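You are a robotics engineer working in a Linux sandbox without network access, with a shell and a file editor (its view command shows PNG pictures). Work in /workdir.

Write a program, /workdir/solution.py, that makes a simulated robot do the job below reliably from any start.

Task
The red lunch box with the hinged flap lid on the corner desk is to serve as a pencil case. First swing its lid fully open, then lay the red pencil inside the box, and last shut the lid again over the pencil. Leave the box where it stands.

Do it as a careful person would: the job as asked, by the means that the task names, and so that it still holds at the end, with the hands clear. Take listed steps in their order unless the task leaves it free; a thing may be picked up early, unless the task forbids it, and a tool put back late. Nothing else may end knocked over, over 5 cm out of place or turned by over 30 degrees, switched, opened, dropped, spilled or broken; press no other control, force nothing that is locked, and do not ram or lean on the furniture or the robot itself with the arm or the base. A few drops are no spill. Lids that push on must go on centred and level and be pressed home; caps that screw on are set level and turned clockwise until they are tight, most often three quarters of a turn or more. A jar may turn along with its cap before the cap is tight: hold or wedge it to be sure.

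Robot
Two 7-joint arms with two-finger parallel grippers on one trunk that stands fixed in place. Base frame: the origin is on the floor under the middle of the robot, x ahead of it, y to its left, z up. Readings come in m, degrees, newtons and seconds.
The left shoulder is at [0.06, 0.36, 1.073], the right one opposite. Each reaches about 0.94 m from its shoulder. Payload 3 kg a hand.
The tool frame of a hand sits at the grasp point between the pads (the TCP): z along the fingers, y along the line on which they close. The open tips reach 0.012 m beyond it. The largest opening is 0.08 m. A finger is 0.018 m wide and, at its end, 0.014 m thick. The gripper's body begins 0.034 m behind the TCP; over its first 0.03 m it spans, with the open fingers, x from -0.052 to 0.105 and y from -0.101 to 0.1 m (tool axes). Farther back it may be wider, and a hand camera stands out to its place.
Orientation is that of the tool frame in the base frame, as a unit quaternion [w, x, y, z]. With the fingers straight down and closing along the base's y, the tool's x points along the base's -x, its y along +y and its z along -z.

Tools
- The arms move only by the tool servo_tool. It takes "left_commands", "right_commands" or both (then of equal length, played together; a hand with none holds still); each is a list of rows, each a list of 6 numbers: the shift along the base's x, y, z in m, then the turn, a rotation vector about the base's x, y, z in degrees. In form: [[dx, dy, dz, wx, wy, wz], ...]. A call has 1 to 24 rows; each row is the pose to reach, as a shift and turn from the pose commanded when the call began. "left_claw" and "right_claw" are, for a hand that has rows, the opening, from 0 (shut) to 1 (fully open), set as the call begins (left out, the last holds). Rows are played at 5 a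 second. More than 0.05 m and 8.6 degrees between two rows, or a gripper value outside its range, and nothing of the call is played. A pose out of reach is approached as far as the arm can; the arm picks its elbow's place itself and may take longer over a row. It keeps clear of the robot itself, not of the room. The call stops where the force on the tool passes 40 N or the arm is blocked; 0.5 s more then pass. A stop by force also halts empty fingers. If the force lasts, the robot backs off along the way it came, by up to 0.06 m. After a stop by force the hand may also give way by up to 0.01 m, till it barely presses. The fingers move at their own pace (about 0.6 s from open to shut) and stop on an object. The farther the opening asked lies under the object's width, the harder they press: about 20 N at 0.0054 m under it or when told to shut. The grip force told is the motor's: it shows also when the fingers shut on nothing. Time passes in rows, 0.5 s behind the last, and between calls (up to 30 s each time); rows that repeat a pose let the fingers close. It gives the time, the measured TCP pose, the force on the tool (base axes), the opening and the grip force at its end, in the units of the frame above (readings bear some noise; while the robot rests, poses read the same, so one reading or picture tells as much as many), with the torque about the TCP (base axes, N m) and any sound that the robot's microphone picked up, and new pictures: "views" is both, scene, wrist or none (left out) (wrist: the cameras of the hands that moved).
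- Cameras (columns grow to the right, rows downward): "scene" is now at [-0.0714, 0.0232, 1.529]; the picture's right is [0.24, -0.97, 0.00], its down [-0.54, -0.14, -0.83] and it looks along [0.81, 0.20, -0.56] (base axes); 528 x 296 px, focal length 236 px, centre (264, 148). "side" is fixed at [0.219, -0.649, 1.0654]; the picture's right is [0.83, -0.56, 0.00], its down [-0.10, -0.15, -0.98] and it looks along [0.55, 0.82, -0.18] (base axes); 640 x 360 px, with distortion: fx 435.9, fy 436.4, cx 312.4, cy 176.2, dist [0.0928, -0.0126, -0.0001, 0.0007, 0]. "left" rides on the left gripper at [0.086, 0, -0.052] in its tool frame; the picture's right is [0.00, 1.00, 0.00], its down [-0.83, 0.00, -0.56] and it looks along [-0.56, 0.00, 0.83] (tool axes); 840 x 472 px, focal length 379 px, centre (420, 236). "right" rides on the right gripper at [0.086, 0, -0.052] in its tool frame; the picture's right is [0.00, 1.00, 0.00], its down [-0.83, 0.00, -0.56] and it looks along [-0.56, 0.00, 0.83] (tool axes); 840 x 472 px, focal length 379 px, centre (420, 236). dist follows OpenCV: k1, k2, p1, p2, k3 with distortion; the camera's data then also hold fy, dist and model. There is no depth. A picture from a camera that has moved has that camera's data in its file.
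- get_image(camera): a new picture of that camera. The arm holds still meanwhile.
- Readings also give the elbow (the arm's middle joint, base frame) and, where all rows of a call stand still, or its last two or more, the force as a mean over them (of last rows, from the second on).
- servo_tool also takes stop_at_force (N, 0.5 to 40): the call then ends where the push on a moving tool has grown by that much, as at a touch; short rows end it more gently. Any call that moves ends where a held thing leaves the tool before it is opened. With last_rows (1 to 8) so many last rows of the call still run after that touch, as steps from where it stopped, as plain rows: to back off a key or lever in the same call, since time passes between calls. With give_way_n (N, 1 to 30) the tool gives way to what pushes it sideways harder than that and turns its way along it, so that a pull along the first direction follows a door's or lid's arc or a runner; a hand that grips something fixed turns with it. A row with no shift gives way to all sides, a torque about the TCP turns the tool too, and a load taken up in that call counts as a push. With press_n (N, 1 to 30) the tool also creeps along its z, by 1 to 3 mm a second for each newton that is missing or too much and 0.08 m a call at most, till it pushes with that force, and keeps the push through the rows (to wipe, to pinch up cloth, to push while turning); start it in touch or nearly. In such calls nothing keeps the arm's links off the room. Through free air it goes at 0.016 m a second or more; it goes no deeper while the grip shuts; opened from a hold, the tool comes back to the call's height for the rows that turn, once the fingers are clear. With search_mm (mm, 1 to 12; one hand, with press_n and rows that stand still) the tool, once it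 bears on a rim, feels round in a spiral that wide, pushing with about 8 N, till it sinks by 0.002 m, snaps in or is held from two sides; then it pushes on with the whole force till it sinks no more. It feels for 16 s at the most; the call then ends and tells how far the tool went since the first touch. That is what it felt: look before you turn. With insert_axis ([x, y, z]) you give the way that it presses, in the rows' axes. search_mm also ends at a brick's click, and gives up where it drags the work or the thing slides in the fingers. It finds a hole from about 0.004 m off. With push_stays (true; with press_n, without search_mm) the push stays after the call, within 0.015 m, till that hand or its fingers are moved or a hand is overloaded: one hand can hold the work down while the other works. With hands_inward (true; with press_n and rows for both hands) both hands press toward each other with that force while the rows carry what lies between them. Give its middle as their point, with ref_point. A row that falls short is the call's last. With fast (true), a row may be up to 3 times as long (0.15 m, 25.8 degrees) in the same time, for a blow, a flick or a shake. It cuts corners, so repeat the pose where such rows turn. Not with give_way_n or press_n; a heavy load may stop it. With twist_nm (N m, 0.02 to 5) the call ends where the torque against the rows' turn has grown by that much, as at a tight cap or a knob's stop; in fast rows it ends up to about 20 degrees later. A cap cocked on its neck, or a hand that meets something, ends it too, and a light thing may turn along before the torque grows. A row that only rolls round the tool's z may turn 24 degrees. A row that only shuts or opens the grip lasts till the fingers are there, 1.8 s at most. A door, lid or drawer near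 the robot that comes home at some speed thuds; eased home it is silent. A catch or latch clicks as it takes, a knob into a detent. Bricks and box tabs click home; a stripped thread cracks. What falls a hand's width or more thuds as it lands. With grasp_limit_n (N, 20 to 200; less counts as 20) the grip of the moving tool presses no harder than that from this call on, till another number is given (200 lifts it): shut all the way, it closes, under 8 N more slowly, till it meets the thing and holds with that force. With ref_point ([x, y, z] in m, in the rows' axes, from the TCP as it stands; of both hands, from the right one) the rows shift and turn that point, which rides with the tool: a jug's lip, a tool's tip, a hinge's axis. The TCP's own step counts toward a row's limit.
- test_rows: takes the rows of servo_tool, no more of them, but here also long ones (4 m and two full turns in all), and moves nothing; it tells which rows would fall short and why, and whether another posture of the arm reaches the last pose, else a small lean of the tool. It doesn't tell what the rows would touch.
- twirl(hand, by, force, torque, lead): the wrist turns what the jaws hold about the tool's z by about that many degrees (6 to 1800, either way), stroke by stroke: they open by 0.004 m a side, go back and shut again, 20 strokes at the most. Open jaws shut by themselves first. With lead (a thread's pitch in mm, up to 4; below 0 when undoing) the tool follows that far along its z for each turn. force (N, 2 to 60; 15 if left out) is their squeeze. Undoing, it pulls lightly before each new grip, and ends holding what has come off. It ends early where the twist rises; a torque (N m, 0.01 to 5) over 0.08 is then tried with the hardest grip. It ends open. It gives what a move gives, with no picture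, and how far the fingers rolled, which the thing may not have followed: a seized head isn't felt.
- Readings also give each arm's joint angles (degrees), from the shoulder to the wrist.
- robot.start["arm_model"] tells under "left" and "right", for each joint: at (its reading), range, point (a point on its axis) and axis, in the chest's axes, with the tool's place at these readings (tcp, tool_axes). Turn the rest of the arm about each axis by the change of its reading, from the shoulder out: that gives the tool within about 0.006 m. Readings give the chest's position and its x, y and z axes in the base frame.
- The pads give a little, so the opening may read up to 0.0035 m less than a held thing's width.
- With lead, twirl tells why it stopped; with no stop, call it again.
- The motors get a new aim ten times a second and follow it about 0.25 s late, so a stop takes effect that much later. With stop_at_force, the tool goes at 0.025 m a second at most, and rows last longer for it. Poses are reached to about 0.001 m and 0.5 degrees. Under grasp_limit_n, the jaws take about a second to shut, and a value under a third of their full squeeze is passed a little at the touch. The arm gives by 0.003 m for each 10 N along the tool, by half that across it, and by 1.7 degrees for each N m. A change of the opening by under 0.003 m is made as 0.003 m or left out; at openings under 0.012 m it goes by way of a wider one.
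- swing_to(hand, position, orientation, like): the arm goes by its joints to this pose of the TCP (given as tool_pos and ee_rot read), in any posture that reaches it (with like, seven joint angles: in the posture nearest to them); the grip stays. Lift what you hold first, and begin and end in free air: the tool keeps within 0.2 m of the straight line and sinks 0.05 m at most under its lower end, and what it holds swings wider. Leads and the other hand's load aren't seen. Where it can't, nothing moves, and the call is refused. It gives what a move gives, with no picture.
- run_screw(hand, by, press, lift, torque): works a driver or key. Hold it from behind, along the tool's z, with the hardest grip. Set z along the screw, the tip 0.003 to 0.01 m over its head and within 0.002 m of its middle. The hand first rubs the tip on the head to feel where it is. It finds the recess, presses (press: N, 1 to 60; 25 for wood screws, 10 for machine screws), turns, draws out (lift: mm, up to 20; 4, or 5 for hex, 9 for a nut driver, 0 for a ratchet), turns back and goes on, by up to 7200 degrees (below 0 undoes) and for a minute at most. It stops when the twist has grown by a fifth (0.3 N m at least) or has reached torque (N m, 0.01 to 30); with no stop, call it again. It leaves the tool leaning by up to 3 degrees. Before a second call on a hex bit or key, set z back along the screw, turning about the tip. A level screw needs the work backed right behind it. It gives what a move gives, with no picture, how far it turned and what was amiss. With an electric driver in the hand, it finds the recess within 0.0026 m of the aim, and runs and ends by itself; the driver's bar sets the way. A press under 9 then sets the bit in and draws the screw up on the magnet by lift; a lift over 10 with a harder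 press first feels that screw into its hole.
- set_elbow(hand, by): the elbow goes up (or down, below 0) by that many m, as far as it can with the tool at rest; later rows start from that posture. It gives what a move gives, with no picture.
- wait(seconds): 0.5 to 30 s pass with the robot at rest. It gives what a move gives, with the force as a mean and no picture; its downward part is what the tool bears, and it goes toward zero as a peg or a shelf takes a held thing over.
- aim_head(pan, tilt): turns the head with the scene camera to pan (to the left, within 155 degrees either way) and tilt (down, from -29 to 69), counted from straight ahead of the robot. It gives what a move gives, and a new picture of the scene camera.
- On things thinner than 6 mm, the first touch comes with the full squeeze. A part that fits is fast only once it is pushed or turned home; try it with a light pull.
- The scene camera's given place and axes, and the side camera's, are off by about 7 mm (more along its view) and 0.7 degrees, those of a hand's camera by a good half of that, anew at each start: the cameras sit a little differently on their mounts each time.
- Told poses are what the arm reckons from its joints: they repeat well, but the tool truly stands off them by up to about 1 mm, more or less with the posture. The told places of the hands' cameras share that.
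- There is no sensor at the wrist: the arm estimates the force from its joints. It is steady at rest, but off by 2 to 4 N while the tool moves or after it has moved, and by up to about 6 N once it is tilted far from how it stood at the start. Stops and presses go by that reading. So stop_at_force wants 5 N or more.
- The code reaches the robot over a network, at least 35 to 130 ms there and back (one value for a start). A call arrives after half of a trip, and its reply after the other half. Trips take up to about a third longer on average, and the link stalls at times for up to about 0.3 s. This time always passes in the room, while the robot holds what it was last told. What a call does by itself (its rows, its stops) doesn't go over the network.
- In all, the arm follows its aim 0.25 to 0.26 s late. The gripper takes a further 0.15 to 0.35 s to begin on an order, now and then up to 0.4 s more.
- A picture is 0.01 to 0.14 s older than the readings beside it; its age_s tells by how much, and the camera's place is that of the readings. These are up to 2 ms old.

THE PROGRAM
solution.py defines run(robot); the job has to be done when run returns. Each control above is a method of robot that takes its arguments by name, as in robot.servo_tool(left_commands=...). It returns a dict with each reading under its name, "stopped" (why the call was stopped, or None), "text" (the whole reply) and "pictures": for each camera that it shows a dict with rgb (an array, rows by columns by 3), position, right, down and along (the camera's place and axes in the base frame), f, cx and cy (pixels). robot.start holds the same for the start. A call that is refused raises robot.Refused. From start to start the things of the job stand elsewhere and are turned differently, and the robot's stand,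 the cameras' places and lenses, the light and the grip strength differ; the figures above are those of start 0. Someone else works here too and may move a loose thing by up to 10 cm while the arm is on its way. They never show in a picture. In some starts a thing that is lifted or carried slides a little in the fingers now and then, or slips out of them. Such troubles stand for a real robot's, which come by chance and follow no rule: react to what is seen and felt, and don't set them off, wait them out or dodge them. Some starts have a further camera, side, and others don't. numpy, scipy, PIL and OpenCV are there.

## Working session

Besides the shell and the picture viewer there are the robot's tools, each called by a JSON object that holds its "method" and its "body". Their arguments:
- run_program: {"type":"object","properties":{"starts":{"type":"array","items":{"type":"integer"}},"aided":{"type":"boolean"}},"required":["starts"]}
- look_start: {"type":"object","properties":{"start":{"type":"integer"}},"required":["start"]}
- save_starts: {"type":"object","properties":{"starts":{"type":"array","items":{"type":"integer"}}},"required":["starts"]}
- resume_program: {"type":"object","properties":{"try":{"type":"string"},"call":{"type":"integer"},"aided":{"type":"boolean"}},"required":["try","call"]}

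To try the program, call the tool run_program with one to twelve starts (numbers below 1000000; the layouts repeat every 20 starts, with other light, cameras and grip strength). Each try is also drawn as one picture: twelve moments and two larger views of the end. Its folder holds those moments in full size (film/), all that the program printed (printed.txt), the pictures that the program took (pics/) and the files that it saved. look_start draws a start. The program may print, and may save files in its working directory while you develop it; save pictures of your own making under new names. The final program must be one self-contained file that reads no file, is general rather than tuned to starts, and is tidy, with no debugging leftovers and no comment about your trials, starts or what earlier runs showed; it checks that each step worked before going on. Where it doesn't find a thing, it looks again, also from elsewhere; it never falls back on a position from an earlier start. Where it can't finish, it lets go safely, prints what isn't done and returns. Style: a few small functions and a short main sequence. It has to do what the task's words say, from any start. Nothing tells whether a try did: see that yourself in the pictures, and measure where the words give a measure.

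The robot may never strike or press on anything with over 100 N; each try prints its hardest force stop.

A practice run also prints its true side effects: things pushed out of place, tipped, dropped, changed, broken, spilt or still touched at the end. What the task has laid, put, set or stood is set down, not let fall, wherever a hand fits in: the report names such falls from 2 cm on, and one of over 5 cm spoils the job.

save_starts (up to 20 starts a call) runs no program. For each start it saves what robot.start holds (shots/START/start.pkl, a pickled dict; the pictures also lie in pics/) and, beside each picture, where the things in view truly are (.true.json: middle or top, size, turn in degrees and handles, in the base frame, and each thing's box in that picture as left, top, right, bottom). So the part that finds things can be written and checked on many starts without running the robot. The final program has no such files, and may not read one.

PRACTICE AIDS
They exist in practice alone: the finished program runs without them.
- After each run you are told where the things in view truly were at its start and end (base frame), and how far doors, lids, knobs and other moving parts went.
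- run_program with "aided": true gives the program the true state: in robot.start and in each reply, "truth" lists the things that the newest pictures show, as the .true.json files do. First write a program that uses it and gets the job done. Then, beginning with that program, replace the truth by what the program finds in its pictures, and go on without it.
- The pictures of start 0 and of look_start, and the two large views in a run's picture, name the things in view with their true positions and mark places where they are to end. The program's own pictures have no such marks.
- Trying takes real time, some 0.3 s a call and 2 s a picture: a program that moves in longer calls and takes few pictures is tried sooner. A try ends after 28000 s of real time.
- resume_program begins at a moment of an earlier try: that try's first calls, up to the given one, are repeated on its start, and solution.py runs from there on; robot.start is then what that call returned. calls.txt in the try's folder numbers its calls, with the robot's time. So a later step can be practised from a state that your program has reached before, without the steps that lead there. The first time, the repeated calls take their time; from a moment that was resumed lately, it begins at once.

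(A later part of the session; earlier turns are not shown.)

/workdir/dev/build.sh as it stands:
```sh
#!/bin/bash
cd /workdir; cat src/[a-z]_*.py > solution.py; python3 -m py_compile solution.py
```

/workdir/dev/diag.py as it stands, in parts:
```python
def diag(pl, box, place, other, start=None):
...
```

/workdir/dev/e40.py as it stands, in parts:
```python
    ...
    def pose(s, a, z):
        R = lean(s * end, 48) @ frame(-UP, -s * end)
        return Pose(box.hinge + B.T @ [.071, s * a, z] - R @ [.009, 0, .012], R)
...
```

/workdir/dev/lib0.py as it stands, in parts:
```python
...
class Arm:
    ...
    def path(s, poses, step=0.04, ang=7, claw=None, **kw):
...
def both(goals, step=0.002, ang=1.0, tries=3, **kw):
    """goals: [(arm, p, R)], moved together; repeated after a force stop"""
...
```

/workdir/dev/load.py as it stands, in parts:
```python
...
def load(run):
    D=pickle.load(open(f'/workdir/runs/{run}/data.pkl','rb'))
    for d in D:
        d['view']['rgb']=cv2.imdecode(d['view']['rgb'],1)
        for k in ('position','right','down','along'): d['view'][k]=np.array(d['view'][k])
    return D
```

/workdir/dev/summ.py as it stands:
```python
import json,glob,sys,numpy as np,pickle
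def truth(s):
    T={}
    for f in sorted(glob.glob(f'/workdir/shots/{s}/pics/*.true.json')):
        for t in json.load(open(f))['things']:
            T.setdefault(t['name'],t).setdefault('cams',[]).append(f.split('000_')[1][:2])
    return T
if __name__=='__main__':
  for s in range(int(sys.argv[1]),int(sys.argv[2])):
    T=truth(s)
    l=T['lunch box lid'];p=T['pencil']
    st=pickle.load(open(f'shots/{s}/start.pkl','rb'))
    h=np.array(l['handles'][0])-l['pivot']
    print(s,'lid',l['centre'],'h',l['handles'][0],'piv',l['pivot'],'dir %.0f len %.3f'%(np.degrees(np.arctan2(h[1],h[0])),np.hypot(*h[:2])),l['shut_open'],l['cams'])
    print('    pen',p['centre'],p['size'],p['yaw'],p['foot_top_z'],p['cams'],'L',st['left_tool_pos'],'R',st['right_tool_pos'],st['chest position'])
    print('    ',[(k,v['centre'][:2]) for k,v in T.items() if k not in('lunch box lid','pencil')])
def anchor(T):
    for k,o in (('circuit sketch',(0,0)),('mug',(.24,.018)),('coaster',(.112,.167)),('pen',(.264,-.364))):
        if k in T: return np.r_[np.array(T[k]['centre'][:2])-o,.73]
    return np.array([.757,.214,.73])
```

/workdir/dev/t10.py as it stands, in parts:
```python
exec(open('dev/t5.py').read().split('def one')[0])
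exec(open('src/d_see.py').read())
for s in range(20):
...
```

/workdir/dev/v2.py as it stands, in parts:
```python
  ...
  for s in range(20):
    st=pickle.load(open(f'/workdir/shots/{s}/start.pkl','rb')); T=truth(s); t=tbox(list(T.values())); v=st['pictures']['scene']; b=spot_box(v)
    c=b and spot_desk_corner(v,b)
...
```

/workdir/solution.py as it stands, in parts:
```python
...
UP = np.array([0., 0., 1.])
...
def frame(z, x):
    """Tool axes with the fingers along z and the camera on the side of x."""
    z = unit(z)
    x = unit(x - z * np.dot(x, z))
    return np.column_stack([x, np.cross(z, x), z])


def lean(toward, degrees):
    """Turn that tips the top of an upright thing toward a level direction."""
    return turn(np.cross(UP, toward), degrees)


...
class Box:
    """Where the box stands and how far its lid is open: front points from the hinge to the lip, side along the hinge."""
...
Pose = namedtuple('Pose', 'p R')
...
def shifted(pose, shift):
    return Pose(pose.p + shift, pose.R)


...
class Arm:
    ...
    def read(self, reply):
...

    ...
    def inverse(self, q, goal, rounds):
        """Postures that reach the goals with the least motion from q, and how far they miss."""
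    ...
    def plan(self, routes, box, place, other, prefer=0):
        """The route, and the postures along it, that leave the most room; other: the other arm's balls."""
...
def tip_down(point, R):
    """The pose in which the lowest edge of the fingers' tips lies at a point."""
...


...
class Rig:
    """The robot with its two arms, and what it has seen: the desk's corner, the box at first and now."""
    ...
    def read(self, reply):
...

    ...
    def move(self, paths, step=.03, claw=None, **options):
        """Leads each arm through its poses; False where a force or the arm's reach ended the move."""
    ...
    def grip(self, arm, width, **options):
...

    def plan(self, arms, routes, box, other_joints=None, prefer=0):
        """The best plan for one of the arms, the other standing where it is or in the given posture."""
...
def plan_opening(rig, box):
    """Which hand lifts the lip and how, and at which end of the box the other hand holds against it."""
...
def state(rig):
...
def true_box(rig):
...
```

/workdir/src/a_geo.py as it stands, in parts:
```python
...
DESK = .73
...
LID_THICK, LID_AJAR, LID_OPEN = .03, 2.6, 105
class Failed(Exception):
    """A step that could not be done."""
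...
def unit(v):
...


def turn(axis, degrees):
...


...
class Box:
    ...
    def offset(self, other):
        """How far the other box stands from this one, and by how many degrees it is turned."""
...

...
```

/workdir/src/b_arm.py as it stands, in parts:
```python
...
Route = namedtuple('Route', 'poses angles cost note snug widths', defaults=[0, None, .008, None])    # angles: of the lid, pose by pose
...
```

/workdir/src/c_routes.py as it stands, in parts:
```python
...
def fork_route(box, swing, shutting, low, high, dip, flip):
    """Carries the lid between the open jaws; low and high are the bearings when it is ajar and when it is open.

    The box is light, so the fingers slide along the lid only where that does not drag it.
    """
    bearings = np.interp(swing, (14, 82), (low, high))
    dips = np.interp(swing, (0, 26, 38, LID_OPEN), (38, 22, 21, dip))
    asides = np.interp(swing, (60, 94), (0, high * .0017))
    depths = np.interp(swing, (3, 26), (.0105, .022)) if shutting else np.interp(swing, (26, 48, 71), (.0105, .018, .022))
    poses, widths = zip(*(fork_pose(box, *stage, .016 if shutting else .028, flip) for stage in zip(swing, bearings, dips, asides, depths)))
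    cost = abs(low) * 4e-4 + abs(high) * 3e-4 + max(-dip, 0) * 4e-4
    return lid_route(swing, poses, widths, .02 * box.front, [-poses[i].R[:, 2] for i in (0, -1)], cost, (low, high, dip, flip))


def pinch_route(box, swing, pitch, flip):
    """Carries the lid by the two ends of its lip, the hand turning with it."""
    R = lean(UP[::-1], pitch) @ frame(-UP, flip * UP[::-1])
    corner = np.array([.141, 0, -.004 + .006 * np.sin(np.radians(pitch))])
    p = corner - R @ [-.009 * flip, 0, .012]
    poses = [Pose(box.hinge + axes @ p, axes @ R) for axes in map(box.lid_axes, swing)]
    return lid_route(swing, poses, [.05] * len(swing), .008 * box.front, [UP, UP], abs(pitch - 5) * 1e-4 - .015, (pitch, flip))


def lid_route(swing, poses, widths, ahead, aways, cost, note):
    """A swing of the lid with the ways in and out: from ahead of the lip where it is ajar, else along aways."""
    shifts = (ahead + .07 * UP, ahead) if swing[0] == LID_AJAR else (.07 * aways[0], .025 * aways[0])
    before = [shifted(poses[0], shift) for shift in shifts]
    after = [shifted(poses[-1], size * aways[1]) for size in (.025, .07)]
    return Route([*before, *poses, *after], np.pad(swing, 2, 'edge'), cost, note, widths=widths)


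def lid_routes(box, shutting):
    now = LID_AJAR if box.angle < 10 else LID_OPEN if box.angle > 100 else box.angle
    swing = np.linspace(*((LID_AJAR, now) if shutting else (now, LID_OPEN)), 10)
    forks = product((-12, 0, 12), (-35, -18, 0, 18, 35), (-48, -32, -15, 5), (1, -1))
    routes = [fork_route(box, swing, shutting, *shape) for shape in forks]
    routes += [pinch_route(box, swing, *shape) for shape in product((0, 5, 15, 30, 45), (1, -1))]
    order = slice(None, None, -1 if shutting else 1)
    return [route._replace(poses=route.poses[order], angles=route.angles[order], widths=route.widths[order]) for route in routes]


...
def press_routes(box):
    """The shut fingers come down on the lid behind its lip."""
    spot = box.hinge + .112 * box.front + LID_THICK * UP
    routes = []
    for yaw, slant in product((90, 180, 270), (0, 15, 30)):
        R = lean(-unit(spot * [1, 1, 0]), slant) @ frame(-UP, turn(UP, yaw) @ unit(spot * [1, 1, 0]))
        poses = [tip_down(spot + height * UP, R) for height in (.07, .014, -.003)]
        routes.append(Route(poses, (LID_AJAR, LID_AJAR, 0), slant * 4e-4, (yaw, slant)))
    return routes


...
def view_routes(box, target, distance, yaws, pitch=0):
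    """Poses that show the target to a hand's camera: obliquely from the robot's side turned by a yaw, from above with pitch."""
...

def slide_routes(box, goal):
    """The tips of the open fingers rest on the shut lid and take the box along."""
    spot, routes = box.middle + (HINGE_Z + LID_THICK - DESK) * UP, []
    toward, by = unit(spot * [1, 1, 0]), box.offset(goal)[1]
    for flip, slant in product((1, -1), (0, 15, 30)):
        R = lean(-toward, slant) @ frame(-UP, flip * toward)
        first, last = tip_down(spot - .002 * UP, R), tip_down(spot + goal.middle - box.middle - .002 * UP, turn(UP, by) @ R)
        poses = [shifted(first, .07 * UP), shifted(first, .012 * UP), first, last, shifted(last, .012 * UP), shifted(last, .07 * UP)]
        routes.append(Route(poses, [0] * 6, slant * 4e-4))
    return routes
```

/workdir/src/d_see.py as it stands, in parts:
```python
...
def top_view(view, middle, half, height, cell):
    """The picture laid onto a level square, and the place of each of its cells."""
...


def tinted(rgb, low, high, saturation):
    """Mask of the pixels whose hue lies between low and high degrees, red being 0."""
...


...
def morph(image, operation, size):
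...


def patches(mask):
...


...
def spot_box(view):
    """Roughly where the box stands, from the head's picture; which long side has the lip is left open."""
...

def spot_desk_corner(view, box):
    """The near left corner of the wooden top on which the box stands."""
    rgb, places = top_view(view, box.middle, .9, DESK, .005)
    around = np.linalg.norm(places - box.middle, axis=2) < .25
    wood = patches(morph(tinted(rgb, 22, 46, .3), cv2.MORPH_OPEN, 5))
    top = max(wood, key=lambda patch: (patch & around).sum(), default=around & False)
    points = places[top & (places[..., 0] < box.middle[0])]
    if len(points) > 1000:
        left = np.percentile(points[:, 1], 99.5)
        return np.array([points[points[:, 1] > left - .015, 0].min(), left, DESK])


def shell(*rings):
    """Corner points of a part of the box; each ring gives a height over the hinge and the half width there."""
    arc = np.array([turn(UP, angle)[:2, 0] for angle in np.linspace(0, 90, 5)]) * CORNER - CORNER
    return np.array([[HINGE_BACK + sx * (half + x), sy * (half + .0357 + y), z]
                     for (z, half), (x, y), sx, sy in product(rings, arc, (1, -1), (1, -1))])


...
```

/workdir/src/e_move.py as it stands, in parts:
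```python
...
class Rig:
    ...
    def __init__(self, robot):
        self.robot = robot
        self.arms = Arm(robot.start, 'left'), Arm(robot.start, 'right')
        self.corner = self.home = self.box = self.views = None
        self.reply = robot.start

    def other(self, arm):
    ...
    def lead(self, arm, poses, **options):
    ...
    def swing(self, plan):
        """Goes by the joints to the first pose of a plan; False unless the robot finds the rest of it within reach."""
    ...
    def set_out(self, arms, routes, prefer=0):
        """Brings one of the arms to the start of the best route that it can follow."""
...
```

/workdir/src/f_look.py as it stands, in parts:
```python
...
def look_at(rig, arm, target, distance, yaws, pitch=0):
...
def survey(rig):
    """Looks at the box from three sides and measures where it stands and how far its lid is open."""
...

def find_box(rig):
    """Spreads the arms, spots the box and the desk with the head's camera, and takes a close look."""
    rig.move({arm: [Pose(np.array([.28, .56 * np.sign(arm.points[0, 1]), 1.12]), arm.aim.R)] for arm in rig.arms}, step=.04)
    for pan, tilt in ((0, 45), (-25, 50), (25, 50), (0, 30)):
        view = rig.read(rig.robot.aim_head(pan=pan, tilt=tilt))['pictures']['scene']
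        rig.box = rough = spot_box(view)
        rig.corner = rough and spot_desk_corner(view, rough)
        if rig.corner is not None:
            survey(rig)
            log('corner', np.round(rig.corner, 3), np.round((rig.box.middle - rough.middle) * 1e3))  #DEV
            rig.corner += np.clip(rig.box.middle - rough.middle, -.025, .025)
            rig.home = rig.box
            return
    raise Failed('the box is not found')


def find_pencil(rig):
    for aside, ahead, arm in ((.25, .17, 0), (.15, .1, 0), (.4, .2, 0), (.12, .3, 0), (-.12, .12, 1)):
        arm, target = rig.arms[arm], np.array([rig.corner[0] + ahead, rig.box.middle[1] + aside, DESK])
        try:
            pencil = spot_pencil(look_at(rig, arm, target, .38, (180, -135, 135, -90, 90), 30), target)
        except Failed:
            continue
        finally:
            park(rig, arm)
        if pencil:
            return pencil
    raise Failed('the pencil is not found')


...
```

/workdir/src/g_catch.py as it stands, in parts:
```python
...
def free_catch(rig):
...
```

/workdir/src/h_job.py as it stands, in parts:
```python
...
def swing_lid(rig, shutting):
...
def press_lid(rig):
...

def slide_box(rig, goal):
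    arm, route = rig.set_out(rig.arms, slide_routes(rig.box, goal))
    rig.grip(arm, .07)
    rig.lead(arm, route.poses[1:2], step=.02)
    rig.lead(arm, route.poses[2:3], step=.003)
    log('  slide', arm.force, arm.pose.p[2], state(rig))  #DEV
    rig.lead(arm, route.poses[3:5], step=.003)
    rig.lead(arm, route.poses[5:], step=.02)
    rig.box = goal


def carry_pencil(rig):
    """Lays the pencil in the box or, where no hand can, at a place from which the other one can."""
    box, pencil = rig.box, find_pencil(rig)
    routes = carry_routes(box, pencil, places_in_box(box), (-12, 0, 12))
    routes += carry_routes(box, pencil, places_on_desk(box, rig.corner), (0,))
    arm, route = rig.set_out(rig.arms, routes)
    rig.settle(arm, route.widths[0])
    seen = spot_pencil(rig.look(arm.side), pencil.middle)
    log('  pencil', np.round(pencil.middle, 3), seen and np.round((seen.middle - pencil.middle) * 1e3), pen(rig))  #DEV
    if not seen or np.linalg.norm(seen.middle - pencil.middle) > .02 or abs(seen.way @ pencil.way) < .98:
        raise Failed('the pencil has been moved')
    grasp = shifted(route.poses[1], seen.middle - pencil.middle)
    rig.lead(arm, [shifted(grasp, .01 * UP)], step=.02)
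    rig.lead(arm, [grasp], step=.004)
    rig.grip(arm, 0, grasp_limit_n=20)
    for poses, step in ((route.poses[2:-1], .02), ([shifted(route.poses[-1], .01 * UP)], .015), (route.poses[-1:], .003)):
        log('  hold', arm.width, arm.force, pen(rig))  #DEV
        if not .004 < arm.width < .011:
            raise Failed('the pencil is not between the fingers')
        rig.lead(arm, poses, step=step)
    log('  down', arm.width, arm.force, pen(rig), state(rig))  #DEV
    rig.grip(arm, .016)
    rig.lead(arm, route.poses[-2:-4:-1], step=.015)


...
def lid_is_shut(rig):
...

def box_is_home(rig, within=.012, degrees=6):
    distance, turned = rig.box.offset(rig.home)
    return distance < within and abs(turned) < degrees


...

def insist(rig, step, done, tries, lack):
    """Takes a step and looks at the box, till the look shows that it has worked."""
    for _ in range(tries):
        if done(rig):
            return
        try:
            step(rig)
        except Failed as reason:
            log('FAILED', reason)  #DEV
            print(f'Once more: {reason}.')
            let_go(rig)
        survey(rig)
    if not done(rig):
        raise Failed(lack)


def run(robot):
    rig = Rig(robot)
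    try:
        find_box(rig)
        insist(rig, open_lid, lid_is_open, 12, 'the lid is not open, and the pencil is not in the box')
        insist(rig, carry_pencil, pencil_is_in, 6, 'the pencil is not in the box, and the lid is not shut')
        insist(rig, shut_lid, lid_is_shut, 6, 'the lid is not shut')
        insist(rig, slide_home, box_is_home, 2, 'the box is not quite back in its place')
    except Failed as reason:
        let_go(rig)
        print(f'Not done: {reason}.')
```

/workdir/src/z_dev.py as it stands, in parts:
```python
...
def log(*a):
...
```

View /workdir/dev/m.jpg

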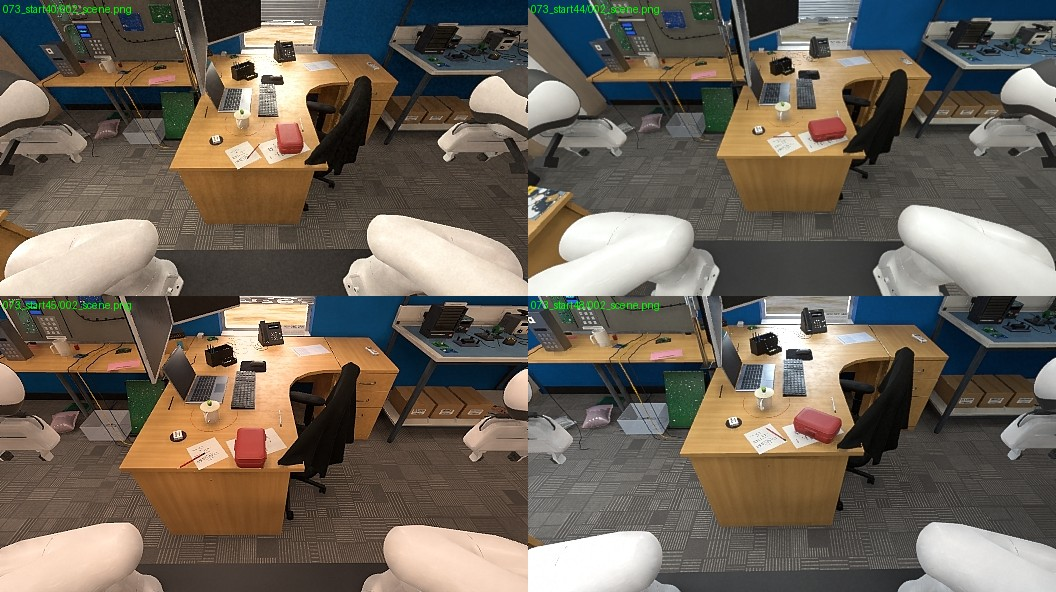

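```bash
cd /workdir; sed -n 25,30p runs/073_start40/log.txt | cut -c1-150; sed -n 45,66p runs/073_start40/calls.txt | tr '\n' ';'; ls runs/073_start40/pics | tr '\n' ' ' | cut -c1-600
```

```text
   !! stopped in row 5 (right hand): the force on the tool passed its limit at 40 N (the readings are from after the stop); the commanded pose is now 
FAILED the right hand was stopped on its way
  plan right 0.03 None
  plan right 0.03 None
  plan right 0.03 None
  survey [0.97] [ 742.7 -161.6  273.8    0.2] [ 0.8  0.7 -0.3  0.2]
45 73.7 s test_rows;46 73.8 s get_image;47 76.7 s swing_to;48 76.8 s test_rows;49 76.9 s get_image;50 80.0 s swing_to;51 80.1 s test_rows;52 80.2 s get_image;53 84.2 s swing_to;54 84.3 s test_rows;55 87.7 s swing_to;56 87.8 s test_rows;57 89.6 s servo_tool;58 90.8 s servo_tool;59 92.7 s servo_tool;60 94.5 s servo_tool;61 97.1 s servo_tool;62 100.2 s swing_to;63 100.3 s test_rows;64 100.4 s get_image;65 103.5 s swing_to;66 103.6 s test_rows;000_left.json 000_left.png 000_right.json 000_right.png 000_scene.json 000_scene.png 000_side.json 000_side.png 002_scene.json 002_scene.png 008_right.json 008_right.png 011_right.json 011_right.png 015_right.json 015_right.png 021_right.json 021_right.png 058_right.json 058_right.png 061_right.json 061_right.png 065_right.json 065_right.png 080_right.json 080_right.png 083_right.json 083_right.png 087_right.json 087_right.png 093_right.json 093_right.png 126_right.json 126_right.png 129_right.json 129_right.png 132_right.json 132_right.png 139_right.json 139_right.png 142_right.json 142_right
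```

```bash
cd /workdir; cat > dev/e53.py <<'E'
def run(robot):
    rig = Rig(robot); arm = rig.arms[1]
    print(arm.pose.p, np.round(arm.pose.R, 2).tolist(), arm.width)
    for i in range(18):
        ok = rig.move({arm: [shifted(arm.aim, -.001 * UP)]}, step=.002)
        if i > 6: print(round(arm.aim.p[2], 4), arm.pose.p, arm.force, rig.reply['right_wrist_torque'], state(rig), ok)
        if not ok: break
    rig.robot.get_image(camera='right')
E
bash dev/build.sh; cat dev/e53.py >> solution.py
```

```text
(no output)
```

{"method": "resume_program", "body": {"try": "073_start40", "call": 58, "aided": true}}

```text
start 40: the program ran to its end; ended at 100 s after 12 calls; force stops 1, the hardest at 40 N; side effects: lunch box lid is still touched; picture: runs/074_start40/film.png
truly, at the start (base frame, m): lunch box lid middle [0.753, -0.151, 0.797], turned to -0.0 degrees (shut 0.0, open 105.0); pencil middle [0.686, 0.051, 0.734], turned -30.0 degrees; circuit sketch middle [0.657, 0.114, 0.73], its own corners [[0.549, 0.132, 0.73], [0.631, 0.008, 0.73], [0.764, 0.096, 0.73], [0.683, 0.22, 0.73]], 100% lying open; mug cover middle [0.915, 0.129, 0.834], turned 0.0 degrees; memory card box middle [0.769, 0.281, 0.741], turned 20.0 degrees; coaster middle [0.769, 0.281, 0.732], turned 0.0 degrees; mug middle [0.897, 0.132, 0.773], turned 170.0 degrees; timing sketch middle [0.712, -0.118, 0.73], its own corners [[0.691, -0.271, 0.73], [0.841, -0.202, 0.73], [0.732, 0.034, 0.73], [0.583, -0.034, 0.731]], 100% lying open; test wire middle [0.884, 0.134, 0.731]; lunch box middle [0.753, -0.148, 0.752], turned 3.0 degrees
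truly, at the end (base frame, m): lunch box lid middle [0.744, -0.165, 0.797], turned to -0.0 degrees (shut 0.0, open 105.0); pencil middle [0.686, 0.05, 0.734], turned -30.0 degrees; lunch box middle [0.743, -0.163, 0.752], turned 4.0 degrees; timing sketch middle [0.71, -0.118, 0.73], its own corners [[0.688, -0.27, 0.73], [0.839, -0.203, 0.73], [0.732, 0.034, 0.73], [0.582, -0.033, 0.731]], 100% lying open; pen middle [0.921, -0.25, 0.734], turned 0.0 degrees; circuit sketch middle [0.657, 0.114, 0.73], its own corners [[0.549, 0.132, 0.73], [0.631, 0.008, 0.73], [0.764, 0.096, 0.73], [0.683, 0.22, 0.73]], 100% lying open; test wire middle [0.884, 0.134, 0.731]; mug cover middle [0.915, 0.129, 0.834], turned 0.0 degrees; mug middle [0.897, 0.132, 0.773], turned 170.0 degrees; fleece wrap middle [0.82, -0.511, 0.79], its own corners [[1.117, -0.591, 0.765], [0.635, -0.237, 0.658], [0.74, -0.498, 0.42], [1.018, -0.633, 0.594]], 17% lying open; office chair seat middle [0.965, -0.426, 0.556], turned to -0.0 degrees (shut 0.0, open 360.0)
truly, parts that move: lunch box lid turns from 0 (shut) to 105 (open) degrees: -0 at the start, -0 to 0.1 on the way, -0 at the end; office chair seat turns from 0 (shut) to 360 (open) degrees: -0 at the start, -0 to -0 on the way, -0 at the end
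[ 0.7392 -0.1654  0.8279] [[-0.98, 0.22, -0.0], [0.22, 0.98, -0.01], [0.0, -0.01, -1.0]] 0.07
0.8199 [ 0.7394 -0.1659  0.8193] [-0.8 -0.9  1.1] [0.02, -0.01, 0.04] ((-0.0, [0.733, -0.095, 0.775]), (4.0, 0)) True
0.8189 [ 0.7395 -0.1657  0.8185] [-1.7 -0.1  2.4] [-0.05, -0.12, 0.04] ((-0.0, [0.733, -0.095, 0.775]), (4.0, 0)) True
0.8179 [ 0.7393 -0.1656  0.8174] [-2.4  0.3  2.6] [-0.07, -0.19, 0.07] ((-0.0, [0.733, -0.095, 0.775]), (4.0, 0)) True
0.818 [ 0.7392 -0.1658  0.818 ] [-0.4 -1.   0.5] [-0.02, -0.02, -0.04] ((-0.0, [0.738, -0.092, 0.775]), (4.0, 0)) False
```

```bash
cd /workdir; cat > dev/e53.py <<'E'
def run(robot):
    rig = Rig(robot); arm = rig.arms[1]; R0 = arm.aim.R
    for slant, w, off in ((15, .07, 0), (15, .04, 0), (15, .0, 0), (30, .07, 0), (0, .0, 0), (0, .04, 0), (15, .07, .03), (0, .07, .03), (0, .07, 0)):
        b = true_box(rig); R = lean([-1, 0, 0], slant) @ R0; spot = np.r_[b.middle[:2], .805] + off * b.side
        rig.move({arm: [tip_down(spot + .01 * UP, R)]}, claw=w); rig.grip(arm, w)
        ok = rig.move({arm: [tip_down(spot - .003 * UP, R)]}, step=.003)
        print(slant, w, off, ok, arm.force, np.round((true_box(rig).middle - b.middle) * 1e3))
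        rig.move({arm: [tip_down(spot + .01 * UP, R)]})
E
bash dev/build.sh; cat dev/e53.py >> solution.py
```

```text
(no output)
```

{"method": "resume_program", "body": {"try": "073_start40", "call": 58, "aided": true}}

```text
start 40: the program ran to its end; ended at 138 s after 36 calls; force stops 4, the hardest at 40 N; side effects: none; picture: runs/075_start40/film.png
truly, at the start (base frame, m): lunch box lid middle [0.753, -0.151, 0.797], turned to -0.0 degrees (shut 0.0, open 105.0); pencil middle [0.686, 0.051, 0.734], turned -30.0 degrees; circuit sketch middle [0.657, 0.114, 0.73], its own corners [[0.549, 0.132, 0.73], [0.631, 0.008, 0.73], [0.764, 0.096, 0.73], [0.683, 0.22, 0.73]], 100% lying open; mug cover middle [0.915, 0.129, 0.834], turned 0.0 degrees; memory card box middle [0.769, 0.281, 0.741], turned 20.0 degrees; coaster middle [0.769, 0.281, 0.732], turned 0.0 degrees; mug middle [0.897, 0.132, 0.773], turned 170.0 degrees; timing sketch middle [0.712, -0.118, 0.73], its own corners [[0.691, -0.271, 0.73], [0.841, -0.202, 0.73], [0.732, 0.034, 0.73], [0.583, -0.034, 0.731]], 100% lying open; test wire middle [0.884, 0.134, 0.731]; lunch box middle [0.753, -0.148, 0.752], turned 3.0 degrees
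truly, at the end (base frame, m): lunch box lid middle [0.752, -0.17, 0.797], turned to -0.0 degrees (shut 0.0, open 105.0); pencil middle [0.686, 0.05, 0.734], turned -30.0 degrees; lunch box middle [0.752, -0.167, 0.752], turned 3.0 degrees; timing sketch middle [0.71, -0.119, 0.73], its own corners [[0.688, -0.271, 0.73], [0.839, -0.203, 0.73], [0.732, 0.034, 0.73], [0.582, -0.034, 0.731]], 100% lying open; pen middle [0.921, -0.25, 0.734], turned 0.0 degrees; circuit sketch middle [0.657, 0.114, 0.73], its own corners [[0.549, 0.132, 0.73], [0.631, 0.008, 0.73], [0.764, 0.096, 0.73], [0.683, 0.22, 0.73]], 100% lying open; mug cover middle [0.915, 0.129, 0.834], turned 0.0 degrees; test wire middle [0.884, 0.134, 0.731]; mug middle [0.897, 0.132, 0.773], turned 170.0 degrees; fleece wrap middle [0.82, -0.511, 0.79], its own corners [[1.117, -0.591, 0.765], [0.635, -0.237, 0.658], [0.74, -0.498, 0.42], [1.018, -0.633, 0.594]], 17% lying open; office chair seat middle [0.965, -0.426, 0.556], turned to -0.0 degrees (shut 0.0, open 360.0)
truly, parts that move: lunch box lid turns from 0 (shut) to 105 (open) degrees: -0 at the start, -0 to -0 on the way, -0 at the end; office chair seat turns from 0 (shut) to 360 (open) degrees: -0 at the start, -0 to -0 on the way, -0 at the end
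15 0.07 0 True [-2.6  0.8  9.4] [0. 0. 0.]
15 0.04 0 True [-2.5  0.4 10.6] [ 1. -1.  0.]
15 0.0 0 True [-1.7 -1.5  8.3] [ 1. -1.  0.]
30 0.07 0 False [-0.5 -0.7  2. ] [ 1. -1.  0.]
0 0.0 0 False [-0.4 -1.3  0.5] [ 3. -1.  0.]
0 0.04 0 True [0.2 0.4 7.1] [3. 3. 0.]
15 0.07 0.03 True [-3.  -1.1 11.8] [ 2. -1.  0.]
0 0.07 0.03 False [-1.2  0.8  3. ] [1. 1. 0.]
0 0.07 0 False [-2.1  0.9  2.9] [2. 1. 0.]
```

```bash
cd /workdir; python3 - <<'E'
import glob,re,collections
R=collections.defaultdict(list)
for f in sorted(glob.glob('runs/0[5-7]*_start*/log.txt')):
    run,s=re.search(r'runs/(\d+)_start(\d+)',f).groups(); prev=''
    for l in open(f):
        t=re.findall(r'(-?\d+),(-?\d+)/(-?\d+)/(-?\d+)/(-?[\d.]+) ',l)
        if len(t)>=2 and int(run)>=58:
            m=re.search(r'\(\((-?[\d.]+),',l); ok=m and float(m.group(1))>1.5
            pulls=[int(x[2]) for x in t if float(x[4])<.6] or [0]
            R[int(s)].append(f"{max(pulls)}{'+' if ok else '-'}{'s' if 'stopped' in prev else ''}")
        prev=l
for s in sorted(R): print(s,' '.join(R[s]),end=' | ')
E
grep -h "press" runs/07[1-3]*/log.txt | grep -v click | cut -c1-60 | head
```

```text
0 0+ 4+ 17- 8+ 6+ | 1 9+ 23-s 19-s 22-s 14-s 8- 13+ 10- 2-s 9+ | 2 8+ 6+ | 4 11+ | 5 6+ 3+s | 8 11+ | 10 8+ 5+ | 11 10-s 14+ | 13 8+ 5+ | 14 1+ | 16 4+ 4+ | 17 14+ 11+ 13+s 13-s 9+ | 18 5+s | 19 13+ 12+ | 20 5+ 3+ | 21 6+ | 22 15+s 15-s 17-s 17+s | 24 8+ 3+s | 26 14+ | 28 6-s 7+ | 30 12+ | 31 9+s | 33 4+ | 34 10+ | 37 5+ 9+s | 39 11+ | 40 15- 17+s | 41 21+ | 44 6+ | 45 8+ | 48 4+ | 51 7+ |   press [ 1.7  4.5 17.7] 0.8215 ((1.6, [0.78, -0.028, 0.779]
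  press 0.0 [ 1.4  3.6 12.3] 0.8211 ((2.0, [0.742, -0.054, 0
  press 0.003 [ 2.1  4.6 15.7] 0.8205 ((1.8, [0.743, -0.053,
  press 0.0 [ 2.5 -0.9 11.5] 0.8207 ((1.9, [0.722, -0.137, 0
  press 0.0 [-2.5 -1.3 10. ] 0.8205 ((1.8, [0.709, -0.251, 0
  press 0.0 [-1.1 -3.4  8.8] 0.8203 ((1.7, [0.68, -0.107, 0.
  press 0.0 [ 0.3  0.3 10.1] 0.8201 ((2.0, [0.787, -0.103, 0
  press 0.003 [ 0.7 -0.5 13.4] 0.8193 ((1.8, [0.788, -0.103,
```

```bash
cd /workdir; sed -i 's/forks = product((-12, 0, 12), (-35, -18, 0, 18, 35), (-48, -32, -15, 5), (1, -1))/forks = product((-12, 0, 12), (-35, -18, 0, 18, 35), (-36 if shutting else -48, -26, -12, 5), (1, -1))/' src/c_routes.py; bash dev/build.sh
cat > dev/off.py <<'E'
import sys,pickle,time,types; sys.path.insert(0,'/workdir/dev')
from summ import truth,anchor
exec(open('/workdir/solution.py').read()); exec(open('/workdir/dev/diag.py').read())
def log(*a): pass
def setup(s):
    st=pickle.load(open(f'/workdir/shots/{s}/start.pkl','rb')); T=truth(s); rig=Rig(types.SimpleNamespace(start=st)); rig.reply=dict(truth=list(T.values()))
    rig.box=rig.home=true_box(rig); rig.corner=anchor(T)+[-.112,.379,0]
    for a,y in zip(rig.arms,(.3,-.3)):
        a.joints=a.inverse(a.zero[None],Pose(np.array([.36,y,1.02]),frame(-UP,np.array([-1.,0,0]))),30)[0][0]
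    return rig,T
def rooms(rig,b):
    o=rig.plan(rig.arms,lid_routes(Box(*b.pose,0),False),b); c=rig.plan(rig.arms,lid_routes(Box(*b.pose,105),True),b)
    return f'{plan_opening(rig,b)[0]*1e3:.0f}/{o.room*1e3:.0f}/{c.room*1e3:.0f}'+(f'{c.arm.side[0]}{c.route.note}'.replace(' ','') if c.room>-.02 else '')
from multiprocessing import Pool
E
cat > dev/t12.py <<'E'
exec(open('/workdir/dev/off.py').read())
def one(s):
    rig,T=setup(s); t=time.time(); return f'{s}:'+rooms(rig,rig.box)
print(*Pool(2).map(one,range(20)),sep='  ')
def two(a):
    s,dx,dy=a; rig,T=setup(s)
    return f'{s} {dx} {dy}: '+'  '.join(f'{t}:'+rooms(rig,Box(*(rig.box.pose+[dx,dy,t]))) for t in (-28,-14,0,14,28))
print(*Pool(2).map(two,[(s,dx,dy) for s in (3,4,15) for dx,dy in ((0,0),(-.04,0),(-.03,-.03),(-.03,.03))]),sep='\n')
E
export OMP_NUM_THREADS=1; time python3 dev/t12.py
```

```text
0:12/7/7r(12,0,-12,-1)  1:12/17/17r(0,-35,-12,1)  2:12/6/6r(0,-18,-12,-1)  3:-1000/-197/-258  4:12/17/1r(0,0,-36,1)  5:12/22/19r(0,1)  6:12/27/26r(0,0,-12,1)  7:12/29/25r(5,1)  8:8/25/25r(0,18,-26,1)  9:12/27/27r(0,0,-12,1)  10:2/14/1r(0,-1)  11:12/4/4r(45,-1)  12:12/18/18r(45,1)  13:12/5/5r(0,-18,5,-1)  14:4/14/27l(12,18,5,-1)  15:12/-224/-592  16:12/25/25l(0,18,-26,1)  17:7/13/13l(12,35,-26,-1)  18:-5/22/14r(0,1)  19:12/27/26r(0,0,-26,1)
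3 0 0: -28:-1000/-705/-190  -14:-1000/-247/-328  0:-1000/-197/-258  14:-1000/-261/-189  28:-67/-511/-133
3 -0.04 0: -28:-1000/-715/-17r(0,1)  -14:-1000/-135/-154  0:-1000/-1906/-122  14:-80/-7/-7l(0,1)  28:-5/3/1r(0,-1)
3 -0.03 -0.03: -28:-1000/-543/-10r(0,1)  -14:-1000/-219/-229  0:-1000/-189/-198  14:-93/-6/-9r(0,-1)  28:1/12/1r(0,-1)
3 -0.03 0.03: -28:-1000/-3519/-124  -14:-1000/-104/-111  0:-1000/-208/-102  14:-79/4/5l(0,1)  28:-13/-11/-11l(12,0,5,1)
4 0 0: -28:-3/17/17r(0,0,-36,1)  -14:12/17/21r(0,18,-36,1)  0:12/17/1r(0,0,-36,1)  14:12/17/21r(0,-18,-36,-1)  28:12/17/17r(0,0,-36,-1)
4 -0.04 0: -28:9/26/26r(0,0,-26,1)  -14:12/22/21r(0,0,-26,1)  0:12/17/14r(0,0,-26,1)  14:12/20/21r(0,0,-26,-1)  28:12/26/26r(0,0,-26,-1)
4 -0.03 -0.03: -28:12/26/26r(0,0,-26,1)  -14:12/25/25r(0,18,-26,1)  0:12/10/21r(0,0,-36,-1)  14:12/25/25r(0,-18,-26,-1)  28:12/16/16r(0,0,-26,-1)
4 -0.03 0.03: -28:5/25/25r(0,18,-26,1)  -14:4/21/21r(0,0,-36,1)  0:12/17/21r(0,0,-36,1)  14:12/17/21r(0,0,-36,-1)  28:12/25/25r(0,-18,-26,-1)
15 0 0: -28:11/25/25r(5,1)  -14:12/7/-16r(5,1)  0:12/-224/-592  14:12/14/9r(5,-1)  28:12/22/9r(5,-1)
15 -0.04 0: -28:12/29/25r(5,1)  -14:12/17/13r(15,1)  0:12/-96/-404  14:12/16/15r(15,-1)  28:8/29/23r(15,-1)
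15 -0.03 -0.03: -28:12/29/24r(5,1)  -14:12/6/5r(15,1)  0:12/-200/-403  14:12/27/23r(15,-1)  28:12/29/23r(15,-1)
15 -0.03 0.03: -28:-5/29/27r(15,1)  -14:-2/21/15r(15,1)  0:12/-511/-164  14:12/6/1r(15,-1)  28:8/29/23r(15,-1)
real	3m5.657s
user	5m6.400s
sys	0m10.915s
```

```bash
cd /workdir; python3 - <<'E'
p='src/c_routes.py'; s=open(p).read()
s=s.replace("(-36 if shutting else -48, -26, -12, 5)","(-30 if shutting else -48, -22 if shutting else -32, -12, 5)")
s=s.replace("return lid_route(swing, poses, widths, .02 * box.front, [-poses[i].R[:, 2] for i in (0, -1)], cost, (low, high, dip, flip))","""ends = [[-size * poses[i].R[:, 2] for size in (.025, .07)] for i in (0, -1)]
    if swing[0] == LID_AJAR and not shutting:
        ends[0] = [.02 * box.front, .02 * box.front + .07 * UP]
    return lid_route(swing, poses, widths, ends, cost, (low, high, dip, flip))""")
s=s.replace("return lid_route(swing, poses, [.05] * len(swing), .008 * box.front, [UP, UP], abs(pitch - 5) * 1e-4 - .015, (pitch, flip))","""ends = [.008 * box.front, .008 * box.front + .07 * UP], [.025 * UP, .07 * UP]
    return lid_route(swing, poses, [.05] * len(swing), ends, abs(pitch - 5) * 1e-4 - .015, (pitch, flip))""")
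a=s.index("def lid_route("); b=s.index("def lid_routes")
s=s[:a]+'''def lid_route(swing, poses, widths, ends, cost, note):
    """A swing of the lid; ends holds the shifts that take the hand clear of it at the low and at the high end."""
    before, after = ([shifted(poses[i], shift) for shift in ends[i]] for i in (0, -1))
    return Route([*before[::-1], *poses, *after], np.pad(swing, 2, 'edge'), cost, note, widths=widths)


'''+s[b:]
s=s.replace("for yaw, slant in product((90, 180, 270), (0, 15, 30)):","for yaw, slant in product((90, 180, 270), (12, 20, 30)):")
a=s.index("def slide_routes")
s=s[:a]+'''def slide_routes(box, goal):
    """The tips of the spread fingers rest on the lid, or on the floor of the open box, and take the box along."""
    back, height, width = (0, .0725, .08) if box.angle < 10 else (.02, .002, .03)
    spots = [place.middle - back * place.front + height * UP for place in (box, goal)]
    toward, routes = unit(box.middle * [1, 1, 0]), []
    for flip, yaw, slant in product((1, -1), (0, -30, 30), (15, 30)):
        R = turn(UP, yaw) @ lean(-toward, slant) @ frame(-UP, flip * toward)
        first, last = tip_down(spots[0], R), tip_down(spots[1], turn(UP, box.offset(goal)[1]) @ R)
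        poses = [shifted(first, .09 * UP), shifted(first, .014 * UP), first, last, shifted(last, .014 * UP), shifted(last, .09 * UP)]
        routes.append(Route(poses, [box.angle] * 6, slant * 4e-4 + abs(yaw) * 1e-4, (flip, yaw, slant), widths=[width]))
    return routes


def stands(home, angle, shoulder):
    """The box in its own place, then ever farther from it: drawn toward the shoulder, shifted to the left, turned."""
    toward = unit((shoulder - home.middle)[:2])
    changes = [(0, 0, 0), (0, .025, 0), (0, 0, 15), (0, 0, -15), (.045, 0, 0), *product((.02, .045), (0,), (29, -29))]
    return [Box(*(home.pose + [*(drawn * toward + [0, left]), turned]), angle) for drawn, left, turned in changes]
'''
open(p,'w').write(s)

p='src/d_see.py'; s=open(p).read()
a=s.index("def spot_desk_corner"); b=s.index("def shell")
s=s[:a]+'''def spot_desk_corner(view, inside, half):
    """The near left corner of the wooden top around a point."""
    rgb, places = top_view(view, inside, half, DESK, .004)
    around = np.linalg.norm(places - inside, axis=2) < half / 3
    strength = cv2.cvtColor(rgb, cv2.COLOR_RGB2HSV)[..., 1][around & (tinted(rgb, 18, 48, .3) > 0)] / 255
    if len(strength) > 100:
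        wood = morph(tinted(rgb, 18, 48, .75 * np.median(strength)), cv2.MORPH_OPEN, 7)
        top = max(patches(wood), key=lambda patch: (patch & around).sum(), default=around)
        points = places[top & (places[..., 0] < inside[0] + .03)]
        left = np.percentile(points[:, 1], 99.5)
        return np.array([points[points[:, 1] > left - .015, 0].min(), left, DESK])


'''+s[b:]
open(p,'w').write(s)

p='src/f_look.py'; s=open(p).read()
a=s.index("def find_box"); b=s.index("def find_pencil")
s=s[:a]+'''def find_box(rig):
    """Spreads the arms, spots the box and the desk with the head's camera, and takes a close look at both."""
    rig.move({arm: [Pose(np.array([.28, .56 * np.sign(arm.points[0, 1]), 1.12]), arm.aim.R)] for arm in rig.arms}, step=.04)
    for pan, tilt in ((0, 45), (-25, 50), (25, 50), (0, 30)):
        view = rig.read(rig.robot.aim_head(pan=pan, tilt=tilt))['pictures']['scene']
        rig.box = spot_box(view)
        rig.corner = rig.box and spot_desk_corner(view, rig.box.middle, .9)
        if rig.corner is not None:
            break
    else:
        raise Failed('the box is not found')
    inside = rig.corner + [.07, -.12, 0]
    corner = spot_desk_corner(look_at(rig, rig.arms[0], inside, .36, (-90, -45, 0), 25), inside, .25)
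    log('corner', np.round(rig.corner, 3), corner)  #DEV
    if corner is not None and np.linalg.norm(corner - rig.corner) < .08:
        rig.corner = corner
    survey(rig)
    rig.home = rig.box


'''+s[b:]
open(p,'w').write(s)

p='src/e_move.py'; s=open(p).read()
s=s.replace("        self.reply = robot.start\n","        self.reply, self.setbacks = robot.start, 0\n")
open(p,'w').write(s)

p='src/h_job.py'; s=open(p).read()
a=s.index("def slide_box"); b=s.index("def carry_pencil")
s=s[:a]+'''def slide_box(rig, goal):
    arm, route = rig.set_out(rig.arms, slide_routes(rig.box, goal))
    rig.grip(arm, route.widths[0])
    rig.lead(arm, route.poses[1:2], step=.02)
    for _ in range(3):
        if rig.move({arm: route.poses[2:4]}, step=.003):
            break
    log('  slide', np.round(goal.pose * [1e3, 1e3, 1]), arm.force, arm.pose.p[2], state(rig))  #DEV
    rig.lead(arm, [shifted(arm.aim, .09 * UP)], step=.015)
    rig.box = goal


'''+s[b:]
a=s.index("def box_is_home"); b=s.index("def insist")
s=s[:a]+'''def box_is_at(rig, place):
    distance, turned = rig.box.offset(place)
    return distance < .012 and abs(turned) < 6


def room_to_swing(rig, box):
    return rig.plan(rig.arms, lid_routes(box, box.angle > 100), box).room


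def room_to_unlatch(rig, box):
    room = room_to_swing(rig, box)
    return min(room, plan_opening(rig, box)[0] + .003) if room > -.03 else room


def make_room(rig, room):
    """Slides the box back where it has drifted, and by as little as will do where the hands lack room; True if it did."""
    best, most = rig.box, room(rig, rig.box) if rig.box.offset(rig.home)[0] < .025 else -1
    if most < min(.008 * rig.setbacks - .006, .008):
        for stand in stands(rig.home, rig.box.angle, rig.arms[1].points[0]):
            best, most = max((best, most), (stand, room(rig, stand) - .003), key=lambda choice: choice[1])
            if most > .003:
                break
    log('  room', round(most, 3), np.round(rig.home.offset(best), 3))  #DEV
    if box_is_at(rig, best):
        return False
    slide_box(rig, best)
    return True


def open_lid(rig):
    if lid_is_shut(rig):
        make_room(rig, room_to_unlatch) or free_catch(rig)
    else:
        make_room(rig, room_to_swing) or swing_lid(rig, shutting=False)


def shut_lid(rig):
    if rig.box.angle > 10:
        make_room(rig, room_to_swing) or swing_lid(rig, shutting=True)
    else:
        press_lid(rig)


'''+s[b:]
s=s.replace("            print(f'Once more: {reason}.')\n","            print(f'Once more: {reason}.')\n            rig.setbacks += 1\n")
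s=s.replace("insist(rig, open_lid, lid_is_open, 12,","insist(rig, open_lid, lid_is_open, 16,").replace("insist(rig, shut_lid, lid_is_shut, 6,","insist(rig, shut_lid, lid_is_shut, 9,")
s=s.replace("insist(rig, slide_home, box_is_home, 2,","insist(rig, lambda rig: slide_box(rig, rig.home), lambda rig: box_is_at(rig, rig.home), 4,")
open(p,'w').write(s)
E
bash dev/build.sh; cat > dev/t13.py <<'E'
exec(open('/workdir/dev/off.py').read())
import json,glob
for s in (40,44,45,48):
    f=f'runs/073_start{s}/pics/002_scene'; v=json.load(open(f+'.json')); v={k:np.array(x) for k,x in v.items()}; v['rgb']=cv2.imread(f+'.png')[...,::-1].copy()
    if s==40: print(v.keys())
    b=spot_box(v); print(s,b.pose,spot_desk_corner(v,b.middle,.9),setup(s%20)[0].corner)
def one(s):
    rig,T=setup(s); inside=rig.corner+[.07,-.12,0]; p=rig.plan(rig.arms[:1],view_routes(rig.box,inside,.36,(-90,-45,0),25),rig.box); out=f'{s}: corner {p.room*1e3:.0f}'
    for a in (0,105):
        b=Box(*rig.box.pose,a); p=rig.plan(rig.arms,slide_routes(b,stands(b,a,rig.arms[1].points[0])[4]),b); out+=f' slide {p.room*1e3:.0f}{p.route.note}'.replace(', ',',')
    t=np.array([rig.corner[0]+.17,rig.box.middle[1]+.25,DESK]); p=rig.plan(rig.arms[:1],view_routes(b,t,.38,(180,-135,135,-90,90),30),b)
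    return out+f' pen {p.room*1e3:.0f}'
print(*Pool(2).map(one,range(20)),sep=' | ')
E
export OMP_NUM_THREADS=1; time python3 dev/t13.py
```

```text
dict_keys(['position', 'right', 'down', 'along', 'f', 'cx', 'cy', 'age_s', 'rgb'])
40 [ 0.74815146 -0.14533225 89.31498327] [0.54415146 0.50266775 0.73      ] [0.545 0.493 0.73 ]
44 [  0.83935754  -0.21671934 220.1582828 ] [0.63135754 0.43928066 0.73      ] [0.595 0.443 0.73 ]
45 [ 0.64812902  0.06461651 92.18383195] [0.54012902 0.64461651 0.73      ] [0.545 0.643 0.73 ]
48 [  0.80282209  -0.119805   125.85318033] [0.63482209 0.496195   0.73      ] [0.645 0.493 0.73 ]
0: corner 30 slide 30(-1,0,15) slide -21(1,-30,15) pen 30 | 1: corner 30 slide 30(1,0,30) slide -13(1,30,30) pen 23 | 2: corner 30 slide 30(-1,0,15) slide -3(1,30,30) pen 27 | 3: corner 30 slide 30(-1,0,15) slide -32(1,0,15) pen 30 | 4: corner 30 slide 30(-1,0,15) slide 7(-1,30,15) pen 30 | 5: corner 30 slide 30(-1,0,15) slide -18(-1,-30,30) pen 30 | 6: corner 27 slide 30(-1,0,15) slide 6(-1,0,15) pen 27 | 7: corner 30 slide 30(-1,0,15) slide -15(1,-30,30) pen 30 | 8: corner 30 slide 30(-1,0,15) slide 6(-1,-30,15) pen 30 | 9: corner 30 slide 30(-1,0,15) slide 5(-1,-30,15) pen 30 | 10: corner 30 slide 30(-1,0,15) slide -31(1,0,15) pen 30 | 11: corner 30 slide 30(-1,0,15) slide -19(1,-30,15) pen 30 | 12: corner 25 slide 27(-1,0,15) slide -8(1,30,30) pen 30 | 13: corner 30 slide 30(-1,0,15) slide -13(1,30,30) pen 30 | 14: corner 30 slide 30(-1,0,15) slide -34(1,30,15) pen 30 | 15: corner 30 slide 30(-1,0,15) slide -30(-1,-30,15) pen 30 | 16: corner 30 slide 30(-1,0,15) slide -1(-1,-30,15) pen 21 | 17: corner 30 slide 30(1,0,30) slide -11(1,-30,30) pen 30 | 18: corner 30 slide 30(-1,0,15) slide -27(-1,-30,15) pen 30 | 19: corner 27 slide 30(-1,0,15) slide 6(-1,0,15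) pen 30
real	0m9.786s
user	0m14.905s
sys	0m0.888s
```

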